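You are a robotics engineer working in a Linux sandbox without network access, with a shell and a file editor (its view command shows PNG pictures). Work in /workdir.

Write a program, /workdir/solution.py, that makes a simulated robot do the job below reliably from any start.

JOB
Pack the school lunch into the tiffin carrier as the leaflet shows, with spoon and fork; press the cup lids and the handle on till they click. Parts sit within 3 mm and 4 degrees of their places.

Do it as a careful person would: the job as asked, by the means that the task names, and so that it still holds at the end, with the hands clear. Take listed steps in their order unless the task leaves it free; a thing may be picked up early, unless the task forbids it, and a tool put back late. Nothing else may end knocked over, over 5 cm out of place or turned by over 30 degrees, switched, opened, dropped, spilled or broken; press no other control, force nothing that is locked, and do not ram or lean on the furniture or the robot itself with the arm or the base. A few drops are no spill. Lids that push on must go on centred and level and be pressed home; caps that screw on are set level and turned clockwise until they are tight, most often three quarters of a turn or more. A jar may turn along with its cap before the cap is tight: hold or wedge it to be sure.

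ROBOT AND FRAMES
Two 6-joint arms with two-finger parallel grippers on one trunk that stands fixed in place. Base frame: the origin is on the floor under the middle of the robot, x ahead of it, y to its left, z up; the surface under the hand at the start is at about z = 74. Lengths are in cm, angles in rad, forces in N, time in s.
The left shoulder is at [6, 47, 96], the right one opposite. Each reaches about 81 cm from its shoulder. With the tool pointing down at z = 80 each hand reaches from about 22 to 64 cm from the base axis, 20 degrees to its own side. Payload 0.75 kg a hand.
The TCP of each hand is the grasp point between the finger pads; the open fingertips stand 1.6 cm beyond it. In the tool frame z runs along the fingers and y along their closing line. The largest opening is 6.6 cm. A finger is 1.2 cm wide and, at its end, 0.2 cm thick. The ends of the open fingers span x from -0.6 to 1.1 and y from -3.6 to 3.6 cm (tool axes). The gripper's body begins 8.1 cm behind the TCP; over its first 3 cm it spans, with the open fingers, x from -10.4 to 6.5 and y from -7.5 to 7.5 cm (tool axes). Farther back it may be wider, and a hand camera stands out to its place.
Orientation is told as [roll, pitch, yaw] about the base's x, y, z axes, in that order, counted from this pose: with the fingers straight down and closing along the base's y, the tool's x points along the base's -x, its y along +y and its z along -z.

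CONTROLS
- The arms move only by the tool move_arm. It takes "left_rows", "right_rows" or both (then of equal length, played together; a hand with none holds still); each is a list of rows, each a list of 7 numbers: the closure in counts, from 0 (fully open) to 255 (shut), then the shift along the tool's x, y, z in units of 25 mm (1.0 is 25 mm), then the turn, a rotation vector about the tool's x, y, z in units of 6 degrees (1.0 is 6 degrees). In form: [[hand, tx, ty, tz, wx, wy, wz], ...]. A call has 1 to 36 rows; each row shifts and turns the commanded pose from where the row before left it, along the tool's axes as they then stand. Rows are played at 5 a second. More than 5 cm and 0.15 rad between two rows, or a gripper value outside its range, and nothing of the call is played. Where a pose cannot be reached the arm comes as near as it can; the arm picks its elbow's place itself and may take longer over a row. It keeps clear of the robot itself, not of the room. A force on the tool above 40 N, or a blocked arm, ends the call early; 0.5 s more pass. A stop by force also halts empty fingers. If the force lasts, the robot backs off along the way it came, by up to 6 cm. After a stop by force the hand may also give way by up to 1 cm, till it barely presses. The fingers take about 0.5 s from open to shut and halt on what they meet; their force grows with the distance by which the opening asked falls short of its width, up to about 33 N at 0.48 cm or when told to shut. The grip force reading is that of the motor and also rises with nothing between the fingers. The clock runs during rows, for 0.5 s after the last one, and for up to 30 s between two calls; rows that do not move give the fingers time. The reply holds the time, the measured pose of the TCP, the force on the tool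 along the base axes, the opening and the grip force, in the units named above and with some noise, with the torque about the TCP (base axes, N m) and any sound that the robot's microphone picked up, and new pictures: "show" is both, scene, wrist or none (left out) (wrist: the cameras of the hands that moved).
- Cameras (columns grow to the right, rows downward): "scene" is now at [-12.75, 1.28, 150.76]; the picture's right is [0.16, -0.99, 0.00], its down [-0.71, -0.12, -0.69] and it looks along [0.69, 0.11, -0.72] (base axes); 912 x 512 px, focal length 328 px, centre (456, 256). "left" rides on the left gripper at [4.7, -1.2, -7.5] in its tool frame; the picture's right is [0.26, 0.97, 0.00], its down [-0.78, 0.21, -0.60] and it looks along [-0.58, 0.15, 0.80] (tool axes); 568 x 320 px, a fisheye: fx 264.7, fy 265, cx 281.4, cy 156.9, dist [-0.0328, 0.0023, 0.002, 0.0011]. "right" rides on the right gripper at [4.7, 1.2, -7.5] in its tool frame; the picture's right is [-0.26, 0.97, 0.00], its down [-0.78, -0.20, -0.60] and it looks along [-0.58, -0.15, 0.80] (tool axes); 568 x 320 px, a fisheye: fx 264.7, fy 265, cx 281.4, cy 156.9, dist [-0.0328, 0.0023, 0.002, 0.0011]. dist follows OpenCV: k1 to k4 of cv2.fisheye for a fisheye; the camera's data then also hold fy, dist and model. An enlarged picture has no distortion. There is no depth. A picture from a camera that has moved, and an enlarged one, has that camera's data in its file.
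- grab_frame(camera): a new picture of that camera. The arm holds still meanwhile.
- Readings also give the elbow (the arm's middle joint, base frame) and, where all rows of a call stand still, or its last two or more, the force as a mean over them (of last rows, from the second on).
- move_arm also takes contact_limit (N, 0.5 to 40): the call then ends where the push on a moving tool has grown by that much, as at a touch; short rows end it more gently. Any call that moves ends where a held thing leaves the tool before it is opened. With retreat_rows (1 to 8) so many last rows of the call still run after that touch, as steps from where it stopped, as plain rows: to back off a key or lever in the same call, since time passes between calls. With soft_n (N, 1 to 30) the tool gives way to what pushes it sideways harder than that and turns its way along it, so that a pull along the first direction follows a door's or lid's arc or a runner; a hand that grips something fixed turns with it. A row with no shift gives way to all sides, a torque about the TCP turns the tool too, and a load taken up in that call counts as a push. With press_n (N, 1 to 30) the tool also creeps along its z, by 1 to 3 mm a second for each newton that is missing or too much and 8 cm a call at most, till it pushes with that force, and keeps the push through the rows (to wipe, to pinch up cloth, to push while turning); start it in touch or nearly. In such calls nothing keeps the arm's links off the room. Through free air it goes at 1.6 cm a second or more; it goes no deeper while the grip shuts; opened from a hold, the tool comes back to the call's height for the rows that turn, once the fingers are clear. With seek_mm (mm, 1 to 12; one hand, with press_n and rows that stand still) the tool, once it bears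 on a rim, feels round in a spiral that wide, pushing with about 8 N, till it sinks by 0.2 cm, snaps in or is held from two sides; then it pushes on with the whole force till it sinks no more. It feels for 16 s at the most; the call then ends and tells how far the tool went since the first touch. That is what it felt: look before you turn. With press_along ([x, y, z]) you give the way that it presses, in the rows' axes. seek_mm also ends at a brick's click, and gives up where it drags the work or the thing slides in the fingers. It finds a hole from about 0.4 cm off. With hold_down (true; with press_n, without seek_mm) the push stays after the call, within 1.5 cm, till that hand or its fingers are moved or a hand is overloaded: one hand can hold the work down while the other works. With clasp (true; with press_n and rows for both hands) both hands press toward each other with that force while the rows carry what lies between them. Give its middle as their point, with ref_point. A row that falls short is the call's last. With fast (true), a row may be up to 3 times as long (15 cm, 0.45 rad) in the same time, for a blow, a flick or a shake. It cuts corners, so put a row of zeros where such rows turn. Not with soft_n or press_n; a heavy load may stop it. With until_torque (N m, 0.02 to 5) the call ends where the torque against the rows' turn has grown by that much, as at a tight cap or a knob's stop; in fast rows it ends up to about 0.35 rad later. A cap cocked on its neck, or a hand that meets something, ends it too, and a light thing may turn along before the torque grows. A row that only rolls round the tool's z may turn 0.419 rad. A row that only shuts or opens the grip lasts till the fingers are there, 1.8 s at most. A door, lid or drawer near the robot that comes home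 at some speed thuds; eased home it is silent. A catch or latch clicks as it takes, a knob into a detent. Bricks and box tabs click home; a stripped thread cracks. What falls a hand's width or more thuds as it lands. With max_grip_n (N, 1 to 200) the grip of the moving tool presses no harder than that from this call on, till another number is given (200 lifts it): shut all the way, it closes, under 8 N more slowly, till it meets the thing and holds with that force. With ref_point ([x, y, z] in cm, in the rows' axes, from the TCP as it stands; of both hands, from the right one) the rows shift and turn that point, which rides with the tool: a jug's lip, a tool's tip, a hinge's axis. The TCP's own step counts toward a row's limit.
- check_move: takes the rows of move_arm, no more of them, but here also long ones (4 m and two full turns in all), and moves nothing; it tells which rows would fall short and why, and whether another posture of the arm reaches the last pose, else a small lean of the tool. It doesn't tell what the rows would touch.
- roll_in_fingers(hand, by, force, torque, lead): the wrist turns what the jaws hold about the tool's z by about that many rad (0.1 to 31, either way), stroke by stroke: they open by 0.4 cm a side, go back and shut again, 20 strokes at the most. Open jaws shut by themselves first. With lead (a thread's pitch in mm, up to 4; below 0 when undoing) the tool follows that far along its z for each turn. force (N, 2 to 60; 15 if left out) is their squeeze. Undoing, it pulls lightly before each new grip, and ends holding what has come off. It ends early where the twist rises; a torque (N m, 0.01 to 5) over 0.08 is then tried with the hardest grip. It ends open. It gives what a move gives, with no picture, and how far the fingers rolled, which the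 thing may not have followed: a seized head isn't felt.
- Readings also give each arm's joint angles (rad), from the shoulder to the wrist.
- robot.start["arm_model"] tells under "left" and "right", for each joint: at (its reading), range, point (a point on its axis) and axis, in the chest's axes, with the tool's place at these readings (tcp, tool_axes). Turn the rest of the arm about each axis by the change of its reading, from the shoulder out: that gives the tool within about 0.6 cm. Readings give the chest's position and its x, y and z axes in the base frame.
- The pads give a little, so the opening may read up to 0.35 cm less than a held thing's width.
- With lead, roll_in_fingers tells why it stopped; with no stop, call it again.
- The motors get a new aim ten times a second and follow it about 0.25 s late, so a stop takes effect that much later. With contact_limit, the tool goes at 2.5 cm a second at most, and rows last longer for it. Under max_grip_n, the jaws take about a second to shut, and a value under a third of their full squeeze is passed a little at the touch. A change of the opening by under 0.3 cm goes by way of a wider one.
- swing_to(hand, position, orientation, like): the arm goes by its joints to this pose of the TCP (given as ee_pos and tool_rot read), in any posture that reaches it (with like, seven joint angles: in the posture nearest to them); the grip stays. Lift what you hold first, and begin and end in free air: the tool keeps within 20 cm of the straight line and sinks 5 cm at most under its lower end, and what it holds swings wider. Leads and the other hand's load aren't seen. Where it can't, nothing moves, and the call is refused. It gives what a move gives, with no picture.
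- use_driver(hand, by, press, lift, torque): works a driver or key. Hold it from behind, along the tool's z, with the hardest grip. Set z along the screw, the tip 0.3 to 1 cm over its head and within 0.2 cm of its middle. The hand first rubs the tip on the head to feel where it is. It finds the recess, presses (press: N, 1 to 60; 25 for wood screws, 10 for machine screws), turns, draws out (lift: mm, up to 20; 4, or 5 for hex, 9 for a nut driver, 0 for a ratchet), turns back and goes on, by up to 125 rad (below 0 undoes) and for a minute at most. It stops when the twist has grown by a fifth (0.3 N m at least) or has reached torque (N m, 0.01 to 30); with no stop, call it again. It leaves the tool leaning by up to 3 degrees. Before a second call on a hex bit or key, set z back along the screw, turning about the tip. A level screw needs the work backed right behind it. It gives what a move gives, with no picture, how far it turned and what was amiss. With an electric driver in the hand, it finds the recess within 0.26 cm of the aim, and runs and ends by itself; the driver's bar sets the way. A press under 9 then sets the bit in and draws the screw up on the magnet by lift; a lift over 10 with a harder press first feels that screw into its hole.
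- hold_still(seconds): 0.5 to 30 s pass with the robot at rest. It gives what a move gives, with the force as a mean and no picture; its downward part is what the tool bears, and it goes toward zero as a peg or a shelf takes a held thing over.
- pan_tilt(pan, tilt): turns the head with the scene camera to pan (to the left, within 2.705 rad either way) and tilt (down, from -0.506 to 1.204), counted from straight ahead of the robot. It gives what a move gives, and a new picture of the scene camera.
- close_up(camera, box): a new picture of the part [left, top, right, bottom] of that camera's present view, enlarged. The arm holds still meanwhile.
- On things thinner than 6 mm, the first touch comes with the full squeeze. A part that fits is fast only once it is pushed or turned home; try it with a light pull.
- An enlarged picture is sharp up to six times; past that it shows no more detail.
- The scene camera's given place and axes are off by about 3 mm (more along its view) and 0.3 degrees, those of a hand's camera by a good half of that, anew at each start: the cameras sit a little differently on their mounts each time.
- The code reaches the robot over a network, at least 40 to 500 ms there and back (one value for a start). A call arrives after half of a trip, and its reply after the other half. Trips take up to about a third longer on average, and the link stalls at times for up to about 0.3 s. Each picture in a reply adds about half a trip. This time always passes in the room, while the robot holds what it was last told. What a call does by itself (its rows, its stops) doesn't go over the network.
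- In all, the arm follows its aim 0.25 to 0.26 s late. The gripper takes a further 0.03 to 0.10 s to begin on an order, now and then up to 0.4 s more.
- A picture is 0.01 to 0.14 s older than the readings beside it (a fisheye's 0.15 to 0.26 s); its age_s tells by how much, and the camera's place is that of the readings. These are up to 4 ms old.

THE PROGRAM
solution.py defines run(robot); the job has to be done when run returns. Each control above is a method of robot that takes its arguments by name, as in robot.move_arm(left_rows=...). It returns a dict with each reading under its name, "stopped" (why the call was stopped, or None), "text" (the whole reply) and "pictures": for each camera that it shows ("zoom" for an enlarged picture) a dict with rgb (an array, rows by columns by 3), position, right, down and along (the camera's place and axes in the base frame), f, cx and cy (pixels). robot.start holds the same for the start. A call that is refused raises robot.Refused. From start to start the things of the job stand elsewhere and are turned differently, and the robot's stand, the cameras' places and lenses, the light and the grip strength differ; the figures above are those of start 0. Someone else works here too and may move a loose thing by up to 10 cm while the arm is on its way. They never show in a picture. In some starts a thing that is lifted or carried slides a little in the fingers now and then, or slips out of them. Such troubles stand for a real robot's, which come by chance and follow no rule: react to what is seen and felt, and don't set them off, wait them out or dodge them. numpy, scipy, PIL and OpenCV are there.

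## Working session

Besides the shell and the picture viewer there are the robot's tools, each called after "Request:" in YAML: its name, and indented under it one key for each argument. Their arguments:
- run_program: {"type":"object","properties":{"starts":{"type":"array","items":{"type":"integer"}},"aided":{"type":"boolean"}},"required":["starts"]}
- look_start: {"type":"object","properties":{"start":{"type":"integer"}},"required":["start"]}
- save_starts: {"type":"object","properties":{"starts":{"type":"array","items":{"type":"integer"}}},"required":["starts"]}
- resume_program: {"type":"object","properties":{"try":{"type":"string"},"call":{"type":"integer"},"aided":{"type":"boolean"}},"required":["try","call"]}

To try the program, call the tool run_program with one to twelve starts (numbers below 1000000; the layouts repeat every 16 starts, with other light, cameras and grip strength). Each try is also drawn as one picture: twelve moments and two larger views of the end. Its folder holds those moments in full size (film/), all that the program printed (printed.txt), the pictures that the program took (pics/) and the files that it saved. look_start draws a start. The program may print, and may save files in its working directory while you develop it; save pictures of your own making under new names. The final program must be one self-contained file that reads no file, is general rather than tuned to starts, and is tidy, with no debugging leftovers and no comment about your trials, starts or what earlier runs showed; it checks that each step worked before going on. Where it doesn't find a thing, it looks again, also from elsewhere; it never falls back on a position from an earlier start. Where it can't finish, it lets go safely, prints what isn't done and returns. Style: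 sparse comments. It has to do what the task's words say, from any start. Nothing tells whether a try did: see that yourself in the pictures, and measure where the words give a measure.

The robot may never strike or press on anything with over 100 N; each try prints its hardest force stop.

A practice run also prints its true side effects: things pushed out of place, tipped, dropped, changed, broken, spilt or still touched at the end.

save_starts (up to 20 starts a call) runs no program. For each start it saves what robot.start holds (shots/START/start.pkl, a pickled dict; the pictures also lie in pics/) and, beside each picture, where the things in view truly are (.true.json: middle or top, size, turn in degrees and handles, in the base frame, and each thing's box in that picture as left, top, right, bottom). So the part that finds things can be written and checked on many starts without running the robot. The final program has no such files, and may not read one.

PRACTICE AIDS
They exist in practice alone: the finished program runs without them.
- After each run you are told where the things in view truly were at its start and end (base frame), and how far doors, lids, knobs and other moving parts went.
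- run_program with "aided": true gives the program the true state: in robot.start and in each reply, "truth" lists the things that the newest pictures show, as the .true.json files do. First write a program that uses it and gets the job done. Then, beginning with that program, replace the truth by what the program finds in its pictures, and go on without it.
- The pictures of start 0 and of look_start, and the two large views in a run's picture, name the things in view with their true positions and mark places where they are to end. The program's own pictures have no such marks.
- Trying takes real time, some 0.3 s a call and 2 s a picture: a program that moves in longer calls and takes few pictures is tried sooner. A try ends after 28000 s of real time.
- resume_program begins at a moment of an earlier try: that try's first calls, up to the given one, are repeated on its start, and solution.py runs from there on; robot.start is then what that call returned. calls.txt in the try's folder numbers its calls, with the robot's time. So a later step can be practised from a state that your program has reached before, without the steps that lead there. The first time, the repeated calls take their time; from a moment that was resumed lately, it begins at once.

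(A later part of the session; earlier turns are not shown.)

```bash
cd /workdir; cat src/h_job.py
```

```text
# ---------------------------------------------------------------- handling

PARKED = {"left": (30, 46, 112), "right": (30, -35, 105)}
# Poses from which a hand's camera sees the table: place, yaw, and lean about the base's y and x.
LOOKOUTS = {"left": [(27, 45, 100, -0.5, -0.6, -0.1), (54, 32, 99, 1.8, 0.6, -0.4), (54, 29, 102, 1.7, -0.6, -0.3),
                     (47, 19, 100, 1.2, 0.6, 0.3), (44, 26, 99, -1.6, -0.4, -0.4), (45, 43, 100, -2.0, 0.6, -0.5),
                     (44, 15, 100, -2.0, 0.5, 0.4), (27, 9, 100, -0.3, -0.5, 0.4)],
            "right": [(32, -9, 99, 0.1, -0.5, 0.2), (48, -14, 103, -0.3, 0.6, 0.5), (36, -14, 100, 1.4, 0.0, 0.5),
                      (30, 2, 102, 2.3, -0.6, 0.1), (31, -13, 100, 1.8, 0.6, -0.4), (28, -20, 100, 2.5, -0.4, -0.3)]}
# Offsets at which a part that lands on a rim feels for its opening.
FEELERS = (0, 0), (0, 0), (0.15, 0), (-0.15, 0), (0, 0.18), (0, -0.18), (0.17, 0.17), (-0.17, -0.17), (0.17, -0.17), (-0.17, 0.17)
GRIP_SPREAD = np.array([0.15, 0.1, 0.15, 0.012, 0.02, 0.012])
STOOD = Entry(4.6, (), 3.0, (0, 0.6, 1.2))
PUSHES = 8, 14, 20, 26, 32
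# The farthest from the left shoulder that the frame can be packed.
HANDY = 58.5


class Hands:
    """Taking things and putting them down."""

    def __init__(self, robot):
        self.link = Link(robot)
        self.arms = self.left, self.right = Arm(self.link, "left"), Arm(self.link, "right")
        self.world = World(self.link, self.arms)

    def travel(self, arm, T, gap=None):
        """Takes the hand through free air to a pose; empty fingers go to the gap where they have room for that."""
        goal, space = arm.joints(T), Space(self.world, arm)
        if goal is None:
            raise Trouble(f"the {arm.side} arm can't reach where it should go")
        if gap is not None and min(space.room(goal, width) for width in np.linspace(arm.gap, gap, 4)[:3]) < 0:
            self.park(arm)
            arm.open(gap)
            gap = None
        route = next(filter(None, (space.route(goal, arm.gap, margin) for margin in (1.4, 0.6, 0.2))), None)
        if not route:
            raise Trouble(f"there is no free way for the {arm.side} arm")
        arm.way_out = []
        arm.follow(route[0], np.clip(1.5 * route[1], 0.8, 3.5))
        arm.nudge = np.eye(4)
        if gap is not None:
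            arm.open(gap)

    def park(self, arm):
        T = flat(*PARKED[arm.side]) @ DOWN
        if np.linalg.norm(arm.pose()[:3, 3] - T[:3, 3]) > 6:
            self.travel(arm, T)

    def lookouts(self, arm):
        """Takes the hand to each of its lookouts that is free."""
        if arm is self.left and self.world.open_tin() and self.overlook(arm, self.world.open_tin()):
            yield
        for x, y, z, yaw, pitch, roll in LOOKOUTS[arm.side]:
            T = flat(x, y, z, yaw) @ turn(1, pitch) @ turn(0, roll) @ DOWN
            if arm.joints(T) is not None and Space(self.world, arm).room(arm.joints(T), arm.gap) > 2:
                self.travel(arm, T)
                yield

    def pointing(self, arm, thing, back, gap, leans):
        """The handiest pose in which the fingers point down at a thing from this far back; None if there is none."""
        space, top = Space(self.world, arm, [thing]), level(thing.pose) @ shift(z=thing.shape.height)
        tools = [top @ turn(2, np.radians(yaw)) @ turn(1, lean) @ DOWN @ shift(-0.27, 0, -TIP - back) for yaw in AROUND for lean in leans]
        marks = [space.ease([(T, gap), (T @ shift(z=-2), gap)]) - 4 * T[2, 2] + 0.1 * T[:3, 0] @ arm.pose()[:3, 0] for T in tools]
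        return tools[np.argmax(marks)] if max(marks) > NO else None

    def overlook(self, arm, thing):
        """Takes the open hand to where its camera has a clear view of a thing, if it can."""
        T = self.pointing(arm, thing, 5.5, FULL_GAP, (0, 0.25, -0.25, 0.5, -0.5))
        if T is not None:
            self.travel(arm, T, FULL_GAP)
        return T is not None

    def take(self, arm, thing, hold, lift=CRUISE):
        world = self.world
        world.snags.append(thing.pose @ hold.tool)
        self.travel(arm, hold.approach(thing.pose)[0], hold.wide)
        if world.refresh(arm, [world.hand(arm), world.scene()]) or thing.lost:
            raise Trouble("something has been moved")
        aloft, near, _ = hold.approach(thing.pose)
        arm.way_out, arm.hold = [aloft], hold
        if np.linalg.norm(untwist(inv(arm.pose()) @ near)[:3]) > 0.5:
            arm.move(near)
        views, group = world.close_views(arm, thing), world.standing(thing)
        world.fit(arm, views, [group], 0.2)
        if group.shows() and not still_there(views, group, world.things):
            group.undo()
            thing.lost = True
            raise Trouble(f"the {thing.kind} is not where it was")
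        _, near, on = hold.approach(thing.pose)
        arm.way_out.append(near)
        arm.settle(near, close=0.15, height=0.4, lean=0.03, yaw=0.03)
        arm.move(on, 1.0, False)
        if arm.miss(on)[2] < -0.6:
            raise Trouble(f"the fingers met something at the {thing.kind}")
        arm.settle(on, close=0.12, height=0.12, lean=0.025, yaw=0.025, tries=3)
        if lift < CRUISE and arm.miss(on)[2] < -0.28:
            raise Trouble(f"the fingers met something at the {thing.kind}")
        arm.shut(hold.grip.force)
        if not -0.55 < arm.gap - hold.width < 0.35:
            raise Trouble(f"the {thing.kind} is not between the fingers")
        arm.load, arm.grip, thing.packed = thing, inv(arm.pose()) @ thing.pose, False
        arm.grip[1, 3] = inv(hold.tool)[1, 3]
        arm.way_out = [shift(z=lift) @ on]
        arm.move(arm.way_out[0])
        self.sight(arm)
        world.snags.pop()

    def sight(self, arm, about=(), reach=0.5):
        """Measures how the load sits in the fingers, and where the things about it are."""
        world, load = self.world, arm.load
        world.loads()
        views = world.close_views(arm, load)
        doubtful = []
        for doubt, reach in ((1, reach), (4, 0.7), (8, 1.4)):
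            held = Loose([load], GRIP_SPREAD * (doubt if load in doubtful else 1), arm.pose())
            groups = [world.standing(thing, 0.12 * (doubt if thing in doubtful else 1)) for thing in about]
            if load.kind in CUTLERY:
                held = Loose([load], np.r_[[held.spread[0]] * 3, [held.spread[4]] * 2, 0.002], load.pose @ shift(z=arm.hold.grip.z))
            world.fit(arm, views, [held, *groups], reach)
            doubtful = [group.things[0] for group in (held, *groups)
                        if group.support < 0.5 and group.shows() or np.abs(group.errors / group.spread).max() > 2.5]
            if not doubtful:
                return
        for group in groups:
            if group.support < 0.35 and group.shows():
                group.undo()
                group.things[0].lost = True
                raise Trouble(f"the {group.things[0].kind} is not where it was")
        if held.support < 0.25:
            raise Slipped(f"the {load.kind} is not in the fingers")

    def bring(self, arm, pose, point=(0, 0, 0), **limits):
        """Takes the load straight to a pose, with care for where its `point` is."""
        T = arm.carrying(pose)
        if np.abs(arm.miss(T)[:3]).max() > 0.3:
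            arm.move(T, 1.0)
        arm.settle(T, apply(arm.grip, point), **limits)

    def way_in(self, arm, place):
        arm.hold = arm.hold.as_found(arm.grip, 0.08 if place.entry.drops[0] else 0.3)
        return next(filter(None, (place.best(Space(self.world, arm, give=give), arm.hold)[1] for give in (0, 0.15))), None)

    def keep_clear(self, arm, pose):
        """Makes sure that the hand still has room with its load at this pose, if that has slid."""
        planned, arm.hold = arm.hold, arm.hold.as_found(arm.grip)
        if arm.hold is not planned and Space(self.world, arm, give=0.2).room(arm.joints(arm.carrying(pose)), arm.gap) < 0:
            raise Trouble(f"the {arm.load.kind} has slid in the fingers")

    def footing(self, place):
        """The things by which a place is found."""
        things = place.frame, place.frame is self.world.frame() and self.world.open_tin(), place.base and place.base.thing
        return [thing for thing in dict.fromkeys(things) if thing and thing is not place.thing]

    def put(self, arm, place, way):
        world, thing, entry = self.world, arm.load, place.entry
        about = self.footing(place)
        if not place.near:
            self.travel(arm, arm.carrying(place.way(*way)[0]))
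            if not about and world.refresh(arm, [world.hand(arm), world.scene()]):
                raise Trouble("something has been moved")
            self.sight(arm, about)
            self.keep_clear(arm, place.way(*way)[-1])
            for pose in place.way(*way)[:-1]:
                self.bring(arm, pose, close=0.12, height=0.25)
        arm.way_out = [arm.carrying(place.way(*way)[-2])]
        for aside in FEELERS:
            if self.lower(arm, place, way, about, aside):
                break
        else:
            raise Trouble(f"the {thing.kind} does not go into its place")
        if entry.clicks:
            arm.shut(200)
            self.push(arm, thing, arm.grip[:3, 3])
        world.loads()
        thing.packed, arm.load = place.frame is world.frame(), None
        thing.pose = level(place.way(*way)[-1]) @ shift(z=-way[2])
        arm.way_out = [arm.pose(arm.goal) @ shift(z=-arm.hold.back)]
        arm.open(arm.gap + arm.hold.grip.loose + 0.2)
        arm.move(arm.way_out.pop(), 1.0)

    def lower(self, arm, place, way, about, aside):
        """Lowers the load into its place; lifts it again and tells so if it lands on a rim."""
        entry = place.entry

        def pose(z):
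            return shift(*place.pose[:3, :3] @ (*aside, z)) @ place.way(*way[:2], 0)[-1]

        def descend(z, speed):
            T = arm.carrying(pose(z))
            arm.move(T, speed, False)
            return z - arm.miss(T, arm.grip[:3, 3])[2]

        hover = min(entry.rise, max(entry.guide + 0.35, way[2] + 0.7))
        if about:
            self.bring(arm, pose(hover), close=0.15, height=0.25)
            self.sight(arm, about, 0.25)
            self.keep_clear(arm, pose(way[2]))
        if entry.guide:
            self.bring(arm, pose(hover), close=0.07, yaw=0.012 if entry.guide > 1 else 0.025)
        if entry.guide > 1:
            reached = descend(entry.guide - 0.9, 0.4)
            self.sight(arm, about, 0.4)
            _, height, lean, _ = place.error(arm.load)
            if max(reached, height) > entry.guide - 0.45 or lean > 0.06:
                arm.move(shift(z=1.4) @ arm.pose(arm.goal))
                return False
        if about and not entry.guide:
            self.bring(arm, pose(way[2] + 0.05), close=0.08, height=0.12, yaw=0.025, tries=6 if way[2] > 0.5 else 3)
        elif descend(way[2] - 0.25 * (not way[2]), 0.5) > max(0.35, entry.guide - 0.35) and entry.guide:
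            arm.move(arm.carrying(pose(hover)))
            return False
        return True

    def push(self, arm, thing, point):
        """Pushes down, harder and harder, till the thing clicks home."""
        for arm.push, arm.push_point in itertools.product(PUSHES, [point]):
            if self.link.clicked:
                break
            arm.send([arm.command(arm.goal)])
        arm.push = 0
        arm.send([arm.command(arm.goal)])
        thing.clicked = self.link.clicked

    def press(self, arm, thing):
        """Presses a thing home with the fingertips."""
        T = self.pointing(arm, thing, 0, 0, (0, -0.2, 0.2))
        if T is None:
            raise Trouble(f"the {thing.kind} can't be reached to press it")
        self.travel(arm, shift(z=3) @ T, 0)
        arm.way_out = [shift(z=3) @ T]
        arm.move(shift(z=0.5) @ T)
        arm.settle(shift(z=0.5) @ T, (0.27, 0, TIP))
        self.link.clicked = False
        arm.move(shift(z=-0.3) @ T, 0.4, False)
        self.push(arm, thing, (0.27, 0, TIP))
        arm.move(arm.way_out.pop())

    def free_places(self, thing, turned=True):
        """Free places on the table, the handiest first; for a spoon or fork, the free slots of the stand."""
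        world, shape, chosen = self.world, thing.shape, []
        others = [other for other in world.things if other is not thing]
        if thing.kind in CUTLERY:
            slots = [Place(thing.kind, offset, stand, entry=STOOD) for stand in world.all("stand") for offset in SLOTS]
            return [slot for slot in slots if all(apart(slot.pose, piece.pose) > 2 for piece in others if piece.kind in CUTLERY)]
        taken = cKDTree(np.vstack([world.clutter] + [other.dots() for other in others])[:, :2])
        spots = np.stack(np.meshgrid(np.arange(30, 62.0), np.arange(-8, 58.0), TABLE + 0.4), -1).reshape(-1, 3)
        for other in others:
            spots = spots[other.shape.hull.distance(apply(inv(other.pose), spots)) > 0]
        reach, moved, to_frame = (np.linalg.norm((spots - point)[:, :2], axis=1)
                                  for point in (self.left.shoulder, thing.pose[:3, 3], world.frame().pose[:3, 3]))
        costs = 0.25 * np.maximum(reach - 48, 0) + 0.05 * moved
        costs += 99 * (reach > HANDY - 2) if thing.kind == "frame" else 0.5 * np.maximum(16 - to_frame, 0)
        footprint, options = np.unique((shape.dots * [2, 2, 0]).round(), axis=0) / 2, []
        for yaw in np.arange(0, 2 * np.pi / shape.turns, np.pi / 4) if shape.turns and turned else [yaw_of(thing.pose)]:
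            dots = (spots[:, None] + apply(turn(2, yaw), footprint))[..., :2]
            room = np.min([taken.query(dots, distance_upper_bound=4)[0], dots[..., 0] - 26, world.wall - dots[..., 1]], axis=(0, 2))
            options += [(cost - min(free, 4), yaw, *spot[:2]) for cost, free, spot in zip(costs, room, spots) if free > 1.2 and cost < 9]
        for _, yaw, x, y in sorted(options):
            if all(np.hypot(x - other[1], y - other[2]) > 4 or yaw != other[0] for other in chosen):
                chosen.append((yaw, x, y))
        return [Place(thing.kind, flat(x, y, yaw=yaw)) for yaw, x, y in chosen[:30]]

    def set_down(self, arm):
        for place in self.free_places(arm.load):
            way = self.way_in(arm, place)
            if way:
                return self.put(arm, place, way)
        raise GiveUp(f"there is no room to set the {arm.load.kind} down")

    def takers(self, thing, stack=(), give=0.0, least=NO):
        """The spaces of the arms that can get at a thing."""
        spaces = (Space(self.world, arm, [thing], stack, give) for arm in self.arms)
        return [space for space in spaces if choose_hold(space, thing)[0] > least]

    def relay(self, thing, place=None, direct=NO, stack=()):
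        """Sets a thing down where the left hand can take it to its place past the stack, and tells whether it did so:
        not if there is no way with a better mark than the direct one. A thing with no place isn't turned."""
        best, marks, later = (direct,), {}, Space(self.world, self.left, [thing], stack)
        takers = self.takers(thing) or self.takers(thing, give=0.3)
        for tried, stop in enumerate(self.free_places(thing, bool(place)) if takers else []):
            stop.yaws = stop.yaws if place else [0]
            onward = choose_hold(later, thing, place, stop.pose, marks=marks)[0] if place else -0.2 * tried
            for space in takers if onward > best[0] else []:
                mark, hold = choose_hold(space, thing, stop)
                best = max(best, (mark + onward, space.arm, hold, stop), key=first)
            if tried >= (9 if thing.shape.turns else 2) and best[0] > NO:
                break
        if best[0] == direct:
            return False
        _, arm, hold, stop = best
        if arm is self.right:
            self.park(self.left)
        self.take(arm, thing, hold)
        way = self.way_in(arm, stop)
        if not way:
            raise Trouble(f"the {thing.kind} sits badly in the fingers")
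        self.put(arm, stop, way)
        self.park(self.right)
        return True

    def back_off(self, arm, slipped):
        """Gets the hand out of a tight spot, and gives up a load that is gone."""
        arm.push = 0
        if arm.load and (slipped or arm.gap < arm.hold.width - 0.7):
            self.world.loads()
            arm.load.lost, arm.load = True, None
        if arm.way_out and not arm.load and arm.hold:
            arm.open(max(arm.gap, arm.hold.width + arm.hold.grip.loose))
        while arm.way_out:
            arm.move(arm.way_out.pop(), 1.0, False)
        arm.anchor()


# ---------------------------------------------------------------- the job

STACKED, CAPPED = Entry(1.2, ((0, 5), (0, -5)), 0.6), Entry(3.2, (), 0.9, follows=1, clicks=True)
DROPPED = Entry(5.5, drops=(0.6, 0.8, 1.0, 1.2, 1.5, 1.8))
SLOTTED = {out: Entry(6.6, ((1.8 * out, 0), (0.7 * out, 3), (0.7 * out, -3)), 5.0, (0, 0.6, 1.2, 2.0)) for out in (-1, 1)}
# What goes on what and where in the frame, in the leaflet's order; the frame's x runs through its posts.
LEAFLET = [("noodle tin", None, (0, 0, 0.4), STACKED),
           *(("egg", "noodle tin", (0, y, 3.2), Entry(3.3, drops=(0, 0.3))) for y in (2.5, -2.5)),
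           ("plain tin", "noodle tin", (0, 0, 5.4), STACKED),
           *((cup, "plain tin", (x, 0, 6.2), Entry(5.5)) for cup, x in (("sauce cup", 2.73), ("stew cup", -2.73))),
           *(("cup lid", cup, (x, 0, 6.2 + CAP_SEAT), CAPPED) for cup, x in (("sauce cup", 2.73), ("stew cup", -2.73))),
           ("divided tin", "plain tin", (0, 0, 10.4), STACKED),
           *(("fritter", "divided tin", (x, y, 11.2), DROPPED) for y in (2.18, -2.18) for x in (2.18, -2.18)),
           ("lid", "divided tin", (0, 0, 15.4), STACKED),
           ("handle", None, (0, 0, 18.2), Entry(2.8, (), 1.5, clicks=True)),
           *((piece, None, (out * POCKET, 0, 8.5), SLOTTED[out]) for piece, out in (("spoon", -1), ("fork", 1)))]
TRIES = 10
POOR = -1.9


class Job(Hands):
    def __init__(self, robot):
        super().__init__(robot)
        self.places = []
        for kind, base, offset, entry in LEAFLET:
            base = next((place for place in self.places if place.kind == base), None)
            self.places.append(Place(kind, shift(*offset), None, base, entry))

    def begin(self):
        """Finds the things, and measures the errors of the arms and cameras on them."""
        world = self.world
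        for arm in self.arms[::-1]:
            arm.swing(arm.joints(flat(*PARKED[arm.side]) @ DOWN))
        world.turn_head()
        views = [world.scene()]
        world.survey(views)
        for focus in itertools.product((36, 58), (-5, 22, 48), [TABLE]):
            if any(map(world.lacking, COUNTS)):
                world.survey([world.scene(np.array(focus), 4)])
        world.map_room()
        for arm in self.arms[::-1]:
            own = [world.hand(arm, calibrated=False) for _ in self.lookouts(arm)]
            calibrate_roughly(arm, own, world.things)
            views += own
            self.park(self.right)
        adjust(views, [world.standing(thing, 1.0) for thing in world.things], cameras=[world.head, *self.arms], reach=0.8)
        for view in views[1:]:
            world.survey([view])
        missing = [kind for kind in COUNTS if world.lacking(kind) and kind != "tray"]
        if missing:
            raise GiveUp(f"I can't find: {', '.join(missing)}")
        world.sort_cutlery(views)
        world.map_room()
        frame = world.frame()
        frame.pose = flat(*frame.pose[:3, 3], wrap(yaw_of(frame.pose) + np.pi / 4, np.pi) - np.pi / 4)
        for place in self.places:
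            place.frame = frame

    def search(self):
        """Looks for the lost things: from the head, then from the hands."""
        world = self.world

        def look(views):
            return all([world.find_again(thing, views) for thing in world.things if thing.lost])
        if not any(thing.lost for thing in world.things) or look([world.scene()]):
            return
        for arm in self.arms:
            self.park(arm)
        if look([world.scene()]) or look([world.scene(apply(world.frame().pose, UP * 8), 4)]):
            return
        for arm in self.arms:
            if any(look([world.hand(arm)]) for _ in self.lookouts(arm)):
                return self.park(self.right)
            self.park(arm)
        needed = [thing.kind for thing in world.things if thing.lost and thing.kind not in ("tray", "stand")]
        if needed:
            raise GiveUp(f"I can't find: {', '.join(needed)}")
        for thing in world.things:
            thing.lost = False

    def make_way(self):
        """Fetches a frame that stands too far off, or a thing that the stack would shut in; tells whether it moved one."""
        frame, seen = self.world.frame(), set()
        if not self.world.riders(frame) and apart(frame.pose, shift(*self.left.shoulder)) > HANDY and self.relay(frame):
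            return True
        for i, place in enumerate(self.places):
            stack = [Thing(lower.kind, lower.pose).dots() for lower in self.places[:i] if lower.entry == STACKED and not lower.filled]
            for thing in self.world.all(place.kind):
                if stack and thing not in seen and apart(thing.pose, frame.pose) < 20:
                    seen.add(thing)
                    if not self.takers(thing, stack, least=-1.2) and self.relay(thing, place, stack=stack):
                        return True
        return False

    def fill(self, place):
        world, arm, goal = self.world, self.left, place
        if arm.load and arm.load is not place.thing:
            self.set_down(arm)
        if place.entry == STACKED and not place.thing and place.tries < TRIES / 2 and self.make_way():
            return
        if not arm.load:
            used, marks = [other.thing for other in self.places if other is not place], {}
            things = [place.thing] if place.thing else [thing for thing in world.all(place.kind) if thing not in used]
            goal = place.thing and place.close_by(place.thing) or place
            lift = CRUISE if goal is place else goal.entry.rise
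            choices = [(*choose_hold(Space(world, arm, [thing]), thing, goal, None, lift, marks), thing) for thing in things]
            mark, hold, thing = max(choices, key=first)
            if not hold and goal is not place:
                print(f"The {place.kind} may be a little off, and the fingers can't get at it.")
                place.filled = thing.packed = True
                return
            if thing.kind == "fritter" and world.bed(thing) == ON_RIM and self.relay(thing, place):
                return
            if goal is place and (not hold or mark < POOR and thing.kind not in CUTLERY) and self.relay(thing, place, mark):
                return
            if not hold:
                raise GiveUp(f"the {thing.kind} is out of reach")
            self.take(arm, thing, hold, lift)
            place.thing = thing
        way = self.way_in(arm, goal) or goal is not place and (goal.yaws[0], (), 0.3)
        if not way:
            return self.set_down(arm)
        self.link.clicked = False
        self.put(arm, goal, way)
        place.filled, place.checked = True, False
        if place.entry.clicks:
            self.fasten(arm, place)
        self.inspect(arm, place)

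    def fasten(self, arm, place):
        """Sees to it that a part has clicked home; a cup and its lid are one thing from then on."""
        thing, place.filled = place.thing, False
        if not thing.clicked:
            self.measure(arm, [place])
            if thing.lost or place.error(thing)[0] > 0.4:
                raise Trouble(f"the {place.kind} is not on its seat")
            self.press(arm, thing)
        if not thing.clicked:
            raise Trouble(f"the {place.kind} has not clicked")
        place.filled = True
        if place.base:
            cup = place.base.thing
            cup.kind, cup.shape = "closed cup", SHAPES["closed cup"]
            self.world.things.remove(thing)

    def measure(self, arm, places):
        """Fits the parts in these places anew; gives the places whose parts are off or don't show clearly."""
        world, things = self.world, [place.thing for place in places]
        for place, thing in zip(places, things):
            thing.pose = flat(*thing.pose[:2, 3], place.pose[2, 3], yaw_of(thing.pose))
        groups = [seated(place.thing, place.entry) for place in places]
        views = world.close_views(arm, things[0])
        world.fit(arm, views, [world.standing(thing, 0.12) for thing in self.footing(places[0])] + groups, 0.5)
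        doubtful = []
        for place, thing, group in zip(places, things, groups):
            clear = group.shows() and group.support > 0.5
            if not clear:
                group.undo()
            coloured = thing.kind in PATCHES and patch_share(views, thing.kind, thing.pose, set(world.things) - {thing}) > 0.45
            thing.lost = group.shows() and group.support < 0.38 and not coloured
            if thing.lost or not place.holds(thing) or not clear and place is places[0]:
                doubtful.append(place)
        return doubtful

    def inspect(self, arm, place):
        """Measures the part just placed and its neighbours in the open tin; what is off is to be placed again."""
        place = place.base if place.kind == "cup lid" else place
        places = [place] + [other for other in self.places if other.filled and other is not place
                            and not other.entry.guide and other.base is place.base and not place.entry.guide]
        if self.measure(arm, places) and self.overlook(arm, place.thing if place.entry.guide else place.base.thing):
            self.measure(arm, places)
        for other in places:
            thing = other.thing
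            other.filled = not thing.lost and (other.holds(thing) or thing.clicked)
            thing.packed = other.filled
            if other.filled:
                thing.pose = flat(*thing.pose[:2, 3], other.pose[2, 3], yaw_of(thing.pose))
                other.checked = True

    def attempt(self, step, *arguments):
        try:
            self.search()
            step(*arguments)
        except Trouble as trouble:
            print(f"Trying again: {trouble}.")
            self.recover(trouble)

    def recover(self, trouble):
        for _ in range(3):
            try:
                for arm in self.arms:
                    self.back_off(arm, isinstance(trouble, Slipped))
                if self.right.load:
                    self.set_down(self.right)
                return self.park(self.right)
            except Trouble as more:
                trouble = more

    def next_place(self):
        return next((place for place in self.places if not place.filled), None)

    def pack(self, place):
        place.tries += 1
        if place.tries > TRIES:
            raise GiveUp(f"the {place.kind} does not get to its place")
        self.attempt(self.fill, place)

    def finish(self):
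        for arm in self.arms:
            try:
                if arm.load:
                    self.set_down(arm)
                self.park(arm)
            except (Trouble, GiveUp) as why:
                print(f"The {arm.side} hand is not clear: {why}.")


def run(robot):
    job = Job(robot)
    try:
        job.begin()
        while job.next_place():
            job.pack(job.next_place())
    except (Trouble, GiveUp) as why:
        print(f"Stopping: {why}.")
    job.finish()
    left = [place.kind for place in job.places if not place.filled]
    print(f"Not packed: {', '.join(left)}." if left else "The lunch is packed.")
```

```bash
cd /workdir; cat src/g_plan.py
```

```text
# ---------------------------------------------------------------- planning

NO = -np.inf
CRUISE = 6.5
AROUND = tuple(range(0, 360, 10))
LEVERS = np.array([55, 55, 42, 14, 21, 12])
RANDOM = np.random.default_rng(0)


class Grip(NamedTuple):
    """How a kind of thing is pinched: where, how deep, from which sides, and with what force and play of the fingers."""
    z: float
    depth: float
    widths: tuple
    leans: tuple
    force: float = 200
    loose: float = 0.8
    angles: tuple = AROUND
    out: float = 0.0
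    roll: float = 0.0
    cost: float = 0.0
    ahead: float = 0.0


def both(*leans):
    return *leans, *(-lean for lean in leans if lean)


RIM = [Grip(4.6, 1.0, (0.3, 0.3), both(0, 15, 30, 45), out=out) for out in (5.78, -5.78)]
CUP = [Grip(2.65, 0.55, (4.4, 4.4), both(0, 8, 13, 17, 21, 25, 40), 12, 0.35)]
STEEP = both(0, 15, 30, 33, 36, 40, 45, 50, 55, 65, 75)
GRIPS = {"noodle tin": RIM, "plain tin": RIM, "divided tin": RIM, "stew cup": CUP, "sauce cup": CUP,
         "egg": [Grip(1.75, 0.45, (5.1, 4.1), both(0, 6, 10, 14, 18, 25, 35, 41, 45, 50), 7, 0.4, (0, 90, 180, 270)),
                 Grip(1.6, 0.45, (5.1, 4.1), both(0, 15, 25, 30, 35, 40, 45, 55), 7, 0.4, cost=0.9)],
         "cup lid": [Grip(0.95, 0.4, (5.0, 5.0), both(0, 8, 14, 20, 30, 40), 12, 0.4)],
         "closed cup": [Grip(3.4, 0.4, (5.0, 5.0), both(0, 8, 14, 20, 30), 12, 0.4)],
         "fritter": [Grip(1.6, 0.25, (3.35, 3.35), (15, 18, 22), 7, 0.35),
                     Grip(1.6, 0.25, (3.35, 3.35), (11, -15, -22, *both(0, 8, 30, 40, 50)), 7, 0.35, cost=0.6),
                     Grip(1.45, -0.15, (3.3, 3.3), (20, 25, 30), 7, 0.35, ahead=0.9, cost=1.2),
                     Grip(1.45, -0.2, (3.2, 3.2), (25, 30), 7, 0.35, ahead=1.05, cost=1.5),
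                     Grip(1.45, -0.25, (3.1, 3.1), (25, 30), 7, 0.35, ahead=1.2, cost=1.9),
                     Grip(1.45, -0.45, (3.2, 3.2), (15, 18, 20), 7, 0.35, ahead=0.7, cost=1.7),
                     Grip(1.45, -0.6, (3.1, 3.1), (11, 15, 18, 20), 7, 0.35, ahead=0.7, cost=2.2)],
         "frame": [Grip(16.5, 1.0, (0.3, 1.8), both(0, 15, 30, 45, 60), angles=(90, 270), out=out) for out in (POST, -POST)],
         "lid": [Grip(2.2, 0.45, (2.6, 2.6), both(0, 15, 30, 40, 50))],
         "handle": [Grip(4.0, 0.8, (1.6, 1.6), both(0, 15, 30, 40), angles=(0, 180), roll=roll, cost=2 * abs(roll))
                    for roll in both(0, 0.2, 0.4, 0.6)],
         "spoon": [Grip(10.9, 0.7, (0.5, 2.8), STEEP, angles=(0, 180), cost=0.5),
                   Grip(11.6, 0.8, (0.5, 2.8), STEEP, loose=0.6, angles=(90, 270))],
         "fork": [Grip(10.9, 0.7, (0.25, 2.2), STEEP, angles=(0, 180), cost=0.5),
                  Grip(11.9, 0.7, (0.25, 2.2), STEEP, angles=(0, 180), cost=0.7),
                  Grip(11.9, 0.7, (0.25, 2.2), STEEP, loose=0.6, angles=(90, 270))]}


class Hold:
    """One way to pinch a thing: the tool's pose in the thing's frame, and the gap of the fingers on it and before it."""
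    back = 3.2

    def __init__(self, grip, lean, angle, play):
        lean, angle = np.radians([lean, angle])
        self.grip = grip
        self.tool = (turn(2, angle) @ shift(0, grip.out, grip.z) @ turn(0, grip.roll) @ turn(1, lean) @ DOWN
                     @ shift(grip.ahead - 0.3, 0, grip.depth - TIP))
        self.width = np.hypot(grip.widths[0] * np.sin(angle), grip.widths[1] * np.cos(angle))
        self.wide = min(FULL_GAP, self.width + play)

    def as_found(self, grip, slack=0.3):
        """The hold itself, or a copy that is put right if the thing sits otherwise in the fingers."""
        change = untwist(grip @ self.tool)
        if np.linalg.norm(change[:3]) < slack and np.linalg.norm(change[3:]) < 0.05:
            return self
        hold = copy.copy(self)
        hold.tool = inv(grip)
        return hold

    def approach(self, pose):
        """The tool's poses on the way to a thing: aloft, just before it, and on it."""
        near = pose @ self.tool @ shift(z=-self.back)
        return [shift(z=max(0, TABLE + CRUISE + TIP - near[2, 3])) @ near, near, pose @ self.tool]


class Space:
    """What an arm has to keep clear of."""

    def __init__(self, world, arm, ignore=(), more=(), give=0.0):
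        self.arm, self.give, self.wall, self.snags = arm, give, world.wall, world.snags
        world.loads()
        dots = [thing.dots() for thing in world.things if thing is not arm.load and thing not in ignore]
        for other in world.arms:
            if other is not arm:
                dots += [apply(pose, LIMB_DOTS if solid in (UPPER_ARM, FOREARM) else solid.corners) for solid, pose in other.body()]
        self.dots = np.vstack([world.clutter, *dots, *more]).astype(np.float32)
        self.tall = self.dots[self.dots[:, 2] > TABLE + 8]

    def room(self, q, gap):
        """How far the arm keeps from everything, less an allowance that grows behind the fingertips."""
        arm, solid = self.arm, self.arm.solid(gap)
        _, wrist, T = (arm.base(arm.errors) @ frame for frame in arm.chain(q + arm.errors[:6]))
        corners = apply(T, solid.corners)
        rooms = [3.0, (np.minimum(corners[:, 2] - TABLE, self.wall - corners[:, 1]) - 0.02 * (TIP - solid.corners[:, 2])).min(),
                 np.maximum(corners[:, 0] - 19, corners[:, 2] - 100).min()]
        local = apply(inv(T), self.dots)
        local = local[(np.abs(local - [-2.4, 0, -10]) < [12, 11, 14.6]).all(1)]
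        if len(local):
            rooms.append((solid.distance(local) - 0.02 * np.maximum(TIP - local[:, 2], 0)).min())
        if len(self.tall) and wrist[2, 3] < 114:
            rooms.append(FOREARM.distance(apply(inv(wrist), self.tall)).min())
        return min(rooms) + self.give

    def room_for(self, shape, pose):
        """How far a thing at this pose keeps from everything."""
        local = apply(inv(pose), self.dots)
        local = local[(np.abs(local - UP * shape.height / 2) < [shape.radius + 3, shape.radius + 3, shape.height / 2 + 3]).all(1)]
        return min(shape.hull.distance(local).min(initial=3.0), self.wall - apply(pose, shape.corners)[:, 1].max())

    def ease(self, stops):
        """A mark for a string of tool poses and gaps: 0 at best, NO if one is out of reach or touches."""
        joints = [self.arm.joints(T, 0.3 - self.give * bool(self.arm.load)) for T, _ in stops]
        if any(q is None for q in joints) or np.abs(np.diff(joints, axis=0)).max() > 1.0:
            return NO
        room = 1.0
        for q, (_, gap) in zip(joints, stops):
            room = min(room, self.room(q, gap))
            if room < 0.03:
                return NO
        strain = max(0.6 * max(0, 0.6 + self.arm.crook - q[2]) + max(0, 0.55 - q[4]) + 0.05 * abs(q[3]) + 0.02 * abs(q[5])
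                     for q in joints)
        snags = sum(np.linalg.norm(untwist(inv(snag) @ stops[0][0]) / np.repeat([2.5, 0.45], 3)) < 1 for snag in self.snags)
        return 0.136 - 0.15 / (room + 0.1) - strain - 0.5 * snags

    def upright(self, q):
        """Joint angles with the same wrist, at which a load that may spill stands upright."""
        arm = self.arm
        if not arm.load or arm.load.kind in ("spoon", "fork", "handle", "fritter"):
            return q
        wrist = arm.pose(q) @ shift(z=-arm.hand)
        up = (wrist @ arm.grip)[:3, 2]
        excess = max(0, np.arccos(np.clip(up[2], -1, 1)) - max(0.12, lean_of(arm.load.pose)))
        wrist[:3, :3] = cv2.Rodrigues(unit(np.cross(up, UP)) * excess)[0] @ wrist[:3, :3]
        return arm.joints(wrist @ shift(z=arm.hand), 0.2)

    def route(self, goal, gap, margin):
        """A free path of joint angles to the goal, and the room at each of its points; None if none is found."""
        arm, start = self.arm, self.arm.read_joints()

        def measure(q):
            T = arm.pose(q)
            room, low = self.room(q, gap), apply(T, (0, 0, TIP))[2]
            if arm.load:
                room, low = min(room, self.room_for(arm.load.shape, T @ arm.grip)), apply(T @ arm.grip, arm.load.shape.corners)[:, 2].min()
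            return T[:3, 3], room, low

        ends = [measure(start), measure(goal)]

        def walk(a, b):
            """As much of the direct way as is free."""
            way = []
            for share in np.linspace(0, 1, int(np.abs((b - a) * LEVERS).max() / 1.3) + 2)[1:]:
                q = b if share == 1 else self.upright(a + (b - a) * share)
                if q is None or np.abs(q - (way[-1][0] if way else a)).max() > 0.3:
                    return way, False
                place, room, low = measure(q)
                near = [(far, *end[1:]) for end in ends for far in [np.linalg.norm(place - end[0])] if far < 12]
                if (room < min([margin] + [tight - 0.25 * abs(tight) - 0.03 + 0.05 * margin * far for far, tight, _ in near])
                        or low < min([TABLE + CRUISE] + [end[2] for end in near]) - 0.6):
                    return way, False
                way.append((q, room))
            return way, True

        trees = [[[start]], [[goal]]]
        corners = [start, goal] if walk(start, goal)[1] else None
        for tries in range(400):
            if corners:
                break
            scatter = min(1, 0.3 + tries / 60) * np.array([0.25, 0.35, 0.35, 0.5, 0.35, 0.6])
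            aim = self.upright(start + (goal - start) * RANDOM.random() + scatter * (RANDOM.normal(size=6) - [0, 0.6, 0, 0, 0, 0]))
            branches = []
            for tree in trees if tries % 2 else trees[::-1]:
                if aim is None or not arm.easy(aim):
                    break
                branch = min(tree, key=lambda branch: np.linalg.norm((branch[-1] - aim) * LEVERS))
                way, whole = walk(branch[-1], aim)
                if not way:
                    break
                aim = way[-1][0] if whole else way[len(way) * 2 // 3][0]
                tree.append(branch + [aim])
                branches.append(tree[-1])
            else:
                if whole:
                    out, back = branches if tries % 2 else branches[::-1]
                    corners = out + back[-2::-1]
        if not corners:
            return None
        path, at = [], 0
        while at < len(corners) - 1:
            for to in range(len(corners) - 1, at, -1):
                way, whole = walk(corners[at], corners[to])
                if whole:
                    break
            path += way + [(corners[to], 1.0)] * (not whole)
            at = to
        return [q for q, _ in path], np.array([room for _, room in path])


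class Entry(NamedTuple):
    """How a part gets to its place: from how high and from which sides, how deep it is guided, how far it may fall,
    and by what share it follows the part beneath where that is off the frame's axis."""
    rise: float
    sides: tuple = ()
    guide: float = 0.0
    drops: tuple = (0,)
    follows: float = 0.55
    clicks: bool = False


class Place:
    """Where a kind of thing is to stand: on the table, or in the frame and on the part in the place `base`."""

    def __init__(self, kind, offset, frame=None, base=None, entry=Entry(CRUISE)):
        self.kind, self.offset, self.frame, self.base, self.entry = kind, offset, frame, base, entry
        self.yaws = np.linspace(0, 2 * np.pi, SHAPES[kind].turns or len(AROUND), endpoint=False)
        self.thing = None
        self.filled = self.checked = self.near = False
        self.tries = 0

    @property
    def pose(self):
        if not self.frame:
            return self.offset
        base, drift = self.base, np.eye(4)
        if base and base.filled:
            off = inv(self.frame.pose @ base.offset) @ base.thing.pose
            drift = flat(*self.entry.follows * np.array([*off[:2, 3], 0, base.thing.shape.askew(yaw_of(off))]))
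        return self.frame.pose @ drift @ self.offset

    def close_by(self, thing):
        """The place as a thing enters it that is nearly there already; None for a thing that is farther off."""
        aside, height, lean, askew = self.error(thing)
        if aside > 0.8 or abs(height) > self.entry.guide + 0.6 or max(lean, abs(askew)) > 0.3:
            return None
        place = copy.copy(self)
        place.yaws, place.near = [yaw_of(inv(self.pose) @ thing.pose) - askew], True
        rise, drops = (0.35, (0, 0.2)) if self.entry.drops[0] else (self.entry.guide + 0.7, self.entry.drops)
        place.entry = self.entry._replace(rise=rise, sides=(), drops=drops)
        return place

    def error(self, thing):
        """How far the thing's middle is aside and above its place, and how far it leans and is turned."""
        T, shape = inv(self.pose) @ thing.pose, thing.shape
        middle = apply(T, UP * shape.height / 2) - UP * shape.height / 2
        return np.hypot(*middle[:2]), middle[2], lean_of(T), shape.askew(yaw_of(T))

    def holds(self, thing):
        """Whether the thing sits well enough; the more tries it has taken, the less is asked beyond what the job does."""
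        aside, height, lean, askew = self.error(thing)
        if self.entry.guide:
            return height + lean * min(thing.shape.radius, 5.8) < 0.35 + 0.1 * self.entry.guide and abs(askew) < 0.045 + 0.1 * (self.entry.guide > 1)
        leeway = 0.29 if self.entry.drops[0] else 0.18 + 0.02 * self.tries + 0.06 * self.checked
        return aside < leeway and max(lean, abs(askew)) < 0.055 + 0.01 * self.checked

    def way(self, yaw, side, drop):
        """The thing's poses on the way in."""
        over = self.pose @ shift(z=self.entry.rise)
        poses = [over @ shift(*side)] * bool(side) + [over, self.pose @ shift(z=drop)]
        return [pose @ turn(2, yaw) for pose in poses]

    def sides(self, space):
        """The offsets from which the thing can come in, each high enough to pass over what stands there."""
        def free(side):
            poses = (self.pose @ shift(*np.multiply(side, share) + UP * self.entry.rise) for share in (1, 0.8, 0.6, 0.4))
            return all(space.room_for(SHAPES[self.kind], pose) > room for pose, room in zip(poses, (0.7, 0.5, 0.2, 0.1)))
        raised = [[(*side, z) for z in (0.4, 3, 8)] for side in self.entry.sides]
        return [next(filter(free, heights), heights[1]) for heights in raised] or [()]

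    def best(self, space, hold):
        """The best mark, and the yaw, side and drop that give it."""
        best, loose = (NO, None), hold.width + hold.grip.loose
        for drop, yaw, side in itertools.product(self.entry.drops, self.yaws, self.sides(space)):
            if self.entry.drops[0] - drop > best[0]:
                way = yaw, side, drop
                tools = [pose @ hold.tool for pose in self.way(*way)]
                stops = [(tools[-1], loose), (tools[-1] @ shift(z=-hold.back), loose),
                         ((tools[-1] + tools[-2]) / 2, hold.width), *((T, hold.width) for T in tools[-2::-1])]
                best = max(best, (space.ease(stops) + self.entry.drops[0] - drop, way), key=first)
        return best


def choose_hold(space, thing, place=None, pose=None, lift=CRUISE, marks=None):
    """The best mark, and the hold that gives it, for taking a thing from `pose` to a place."""
    pose, marks = thing.pose if pose is None else pose, {} if marks is None else marks
    options = [(0.007 * abs(lean) + grip.cost + 0.5 * (play < 1), lean, play, grip) for grip in GRIPS[thing.kind]
               for lean in grip.leans for play in (0.55, 1.8)[:1 if place and place.near else 2]]
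    best = NO, None
    for cost, lean, play, grip in sorted(options):
        if -cost <= best[0]:
            break
        picks = []
        for angle in grip.angles:
            hold = Hold(grip, lean, angle, play)
            stops = [(T, hold.wide) for T in hold.approach(pose)[::-1]] + [(shift(z=lift) @ pose @ hold.tool, hold.width)]
            picks.append((space.ease(stops), angle, hold))
        for mark, angle, hold in sorted(picks, key=first, reverse=True):
            if mark - cost <= best[0]:
                break
            key = place and (grip, lean, angle % (360 // len(place.yaws)))
            if key not in marks:
                marks[key] = place.best(space, hold)[0] if place else 0
            best = max(best, (mark - cost + marks[key], hold), key=first)
    return best
```

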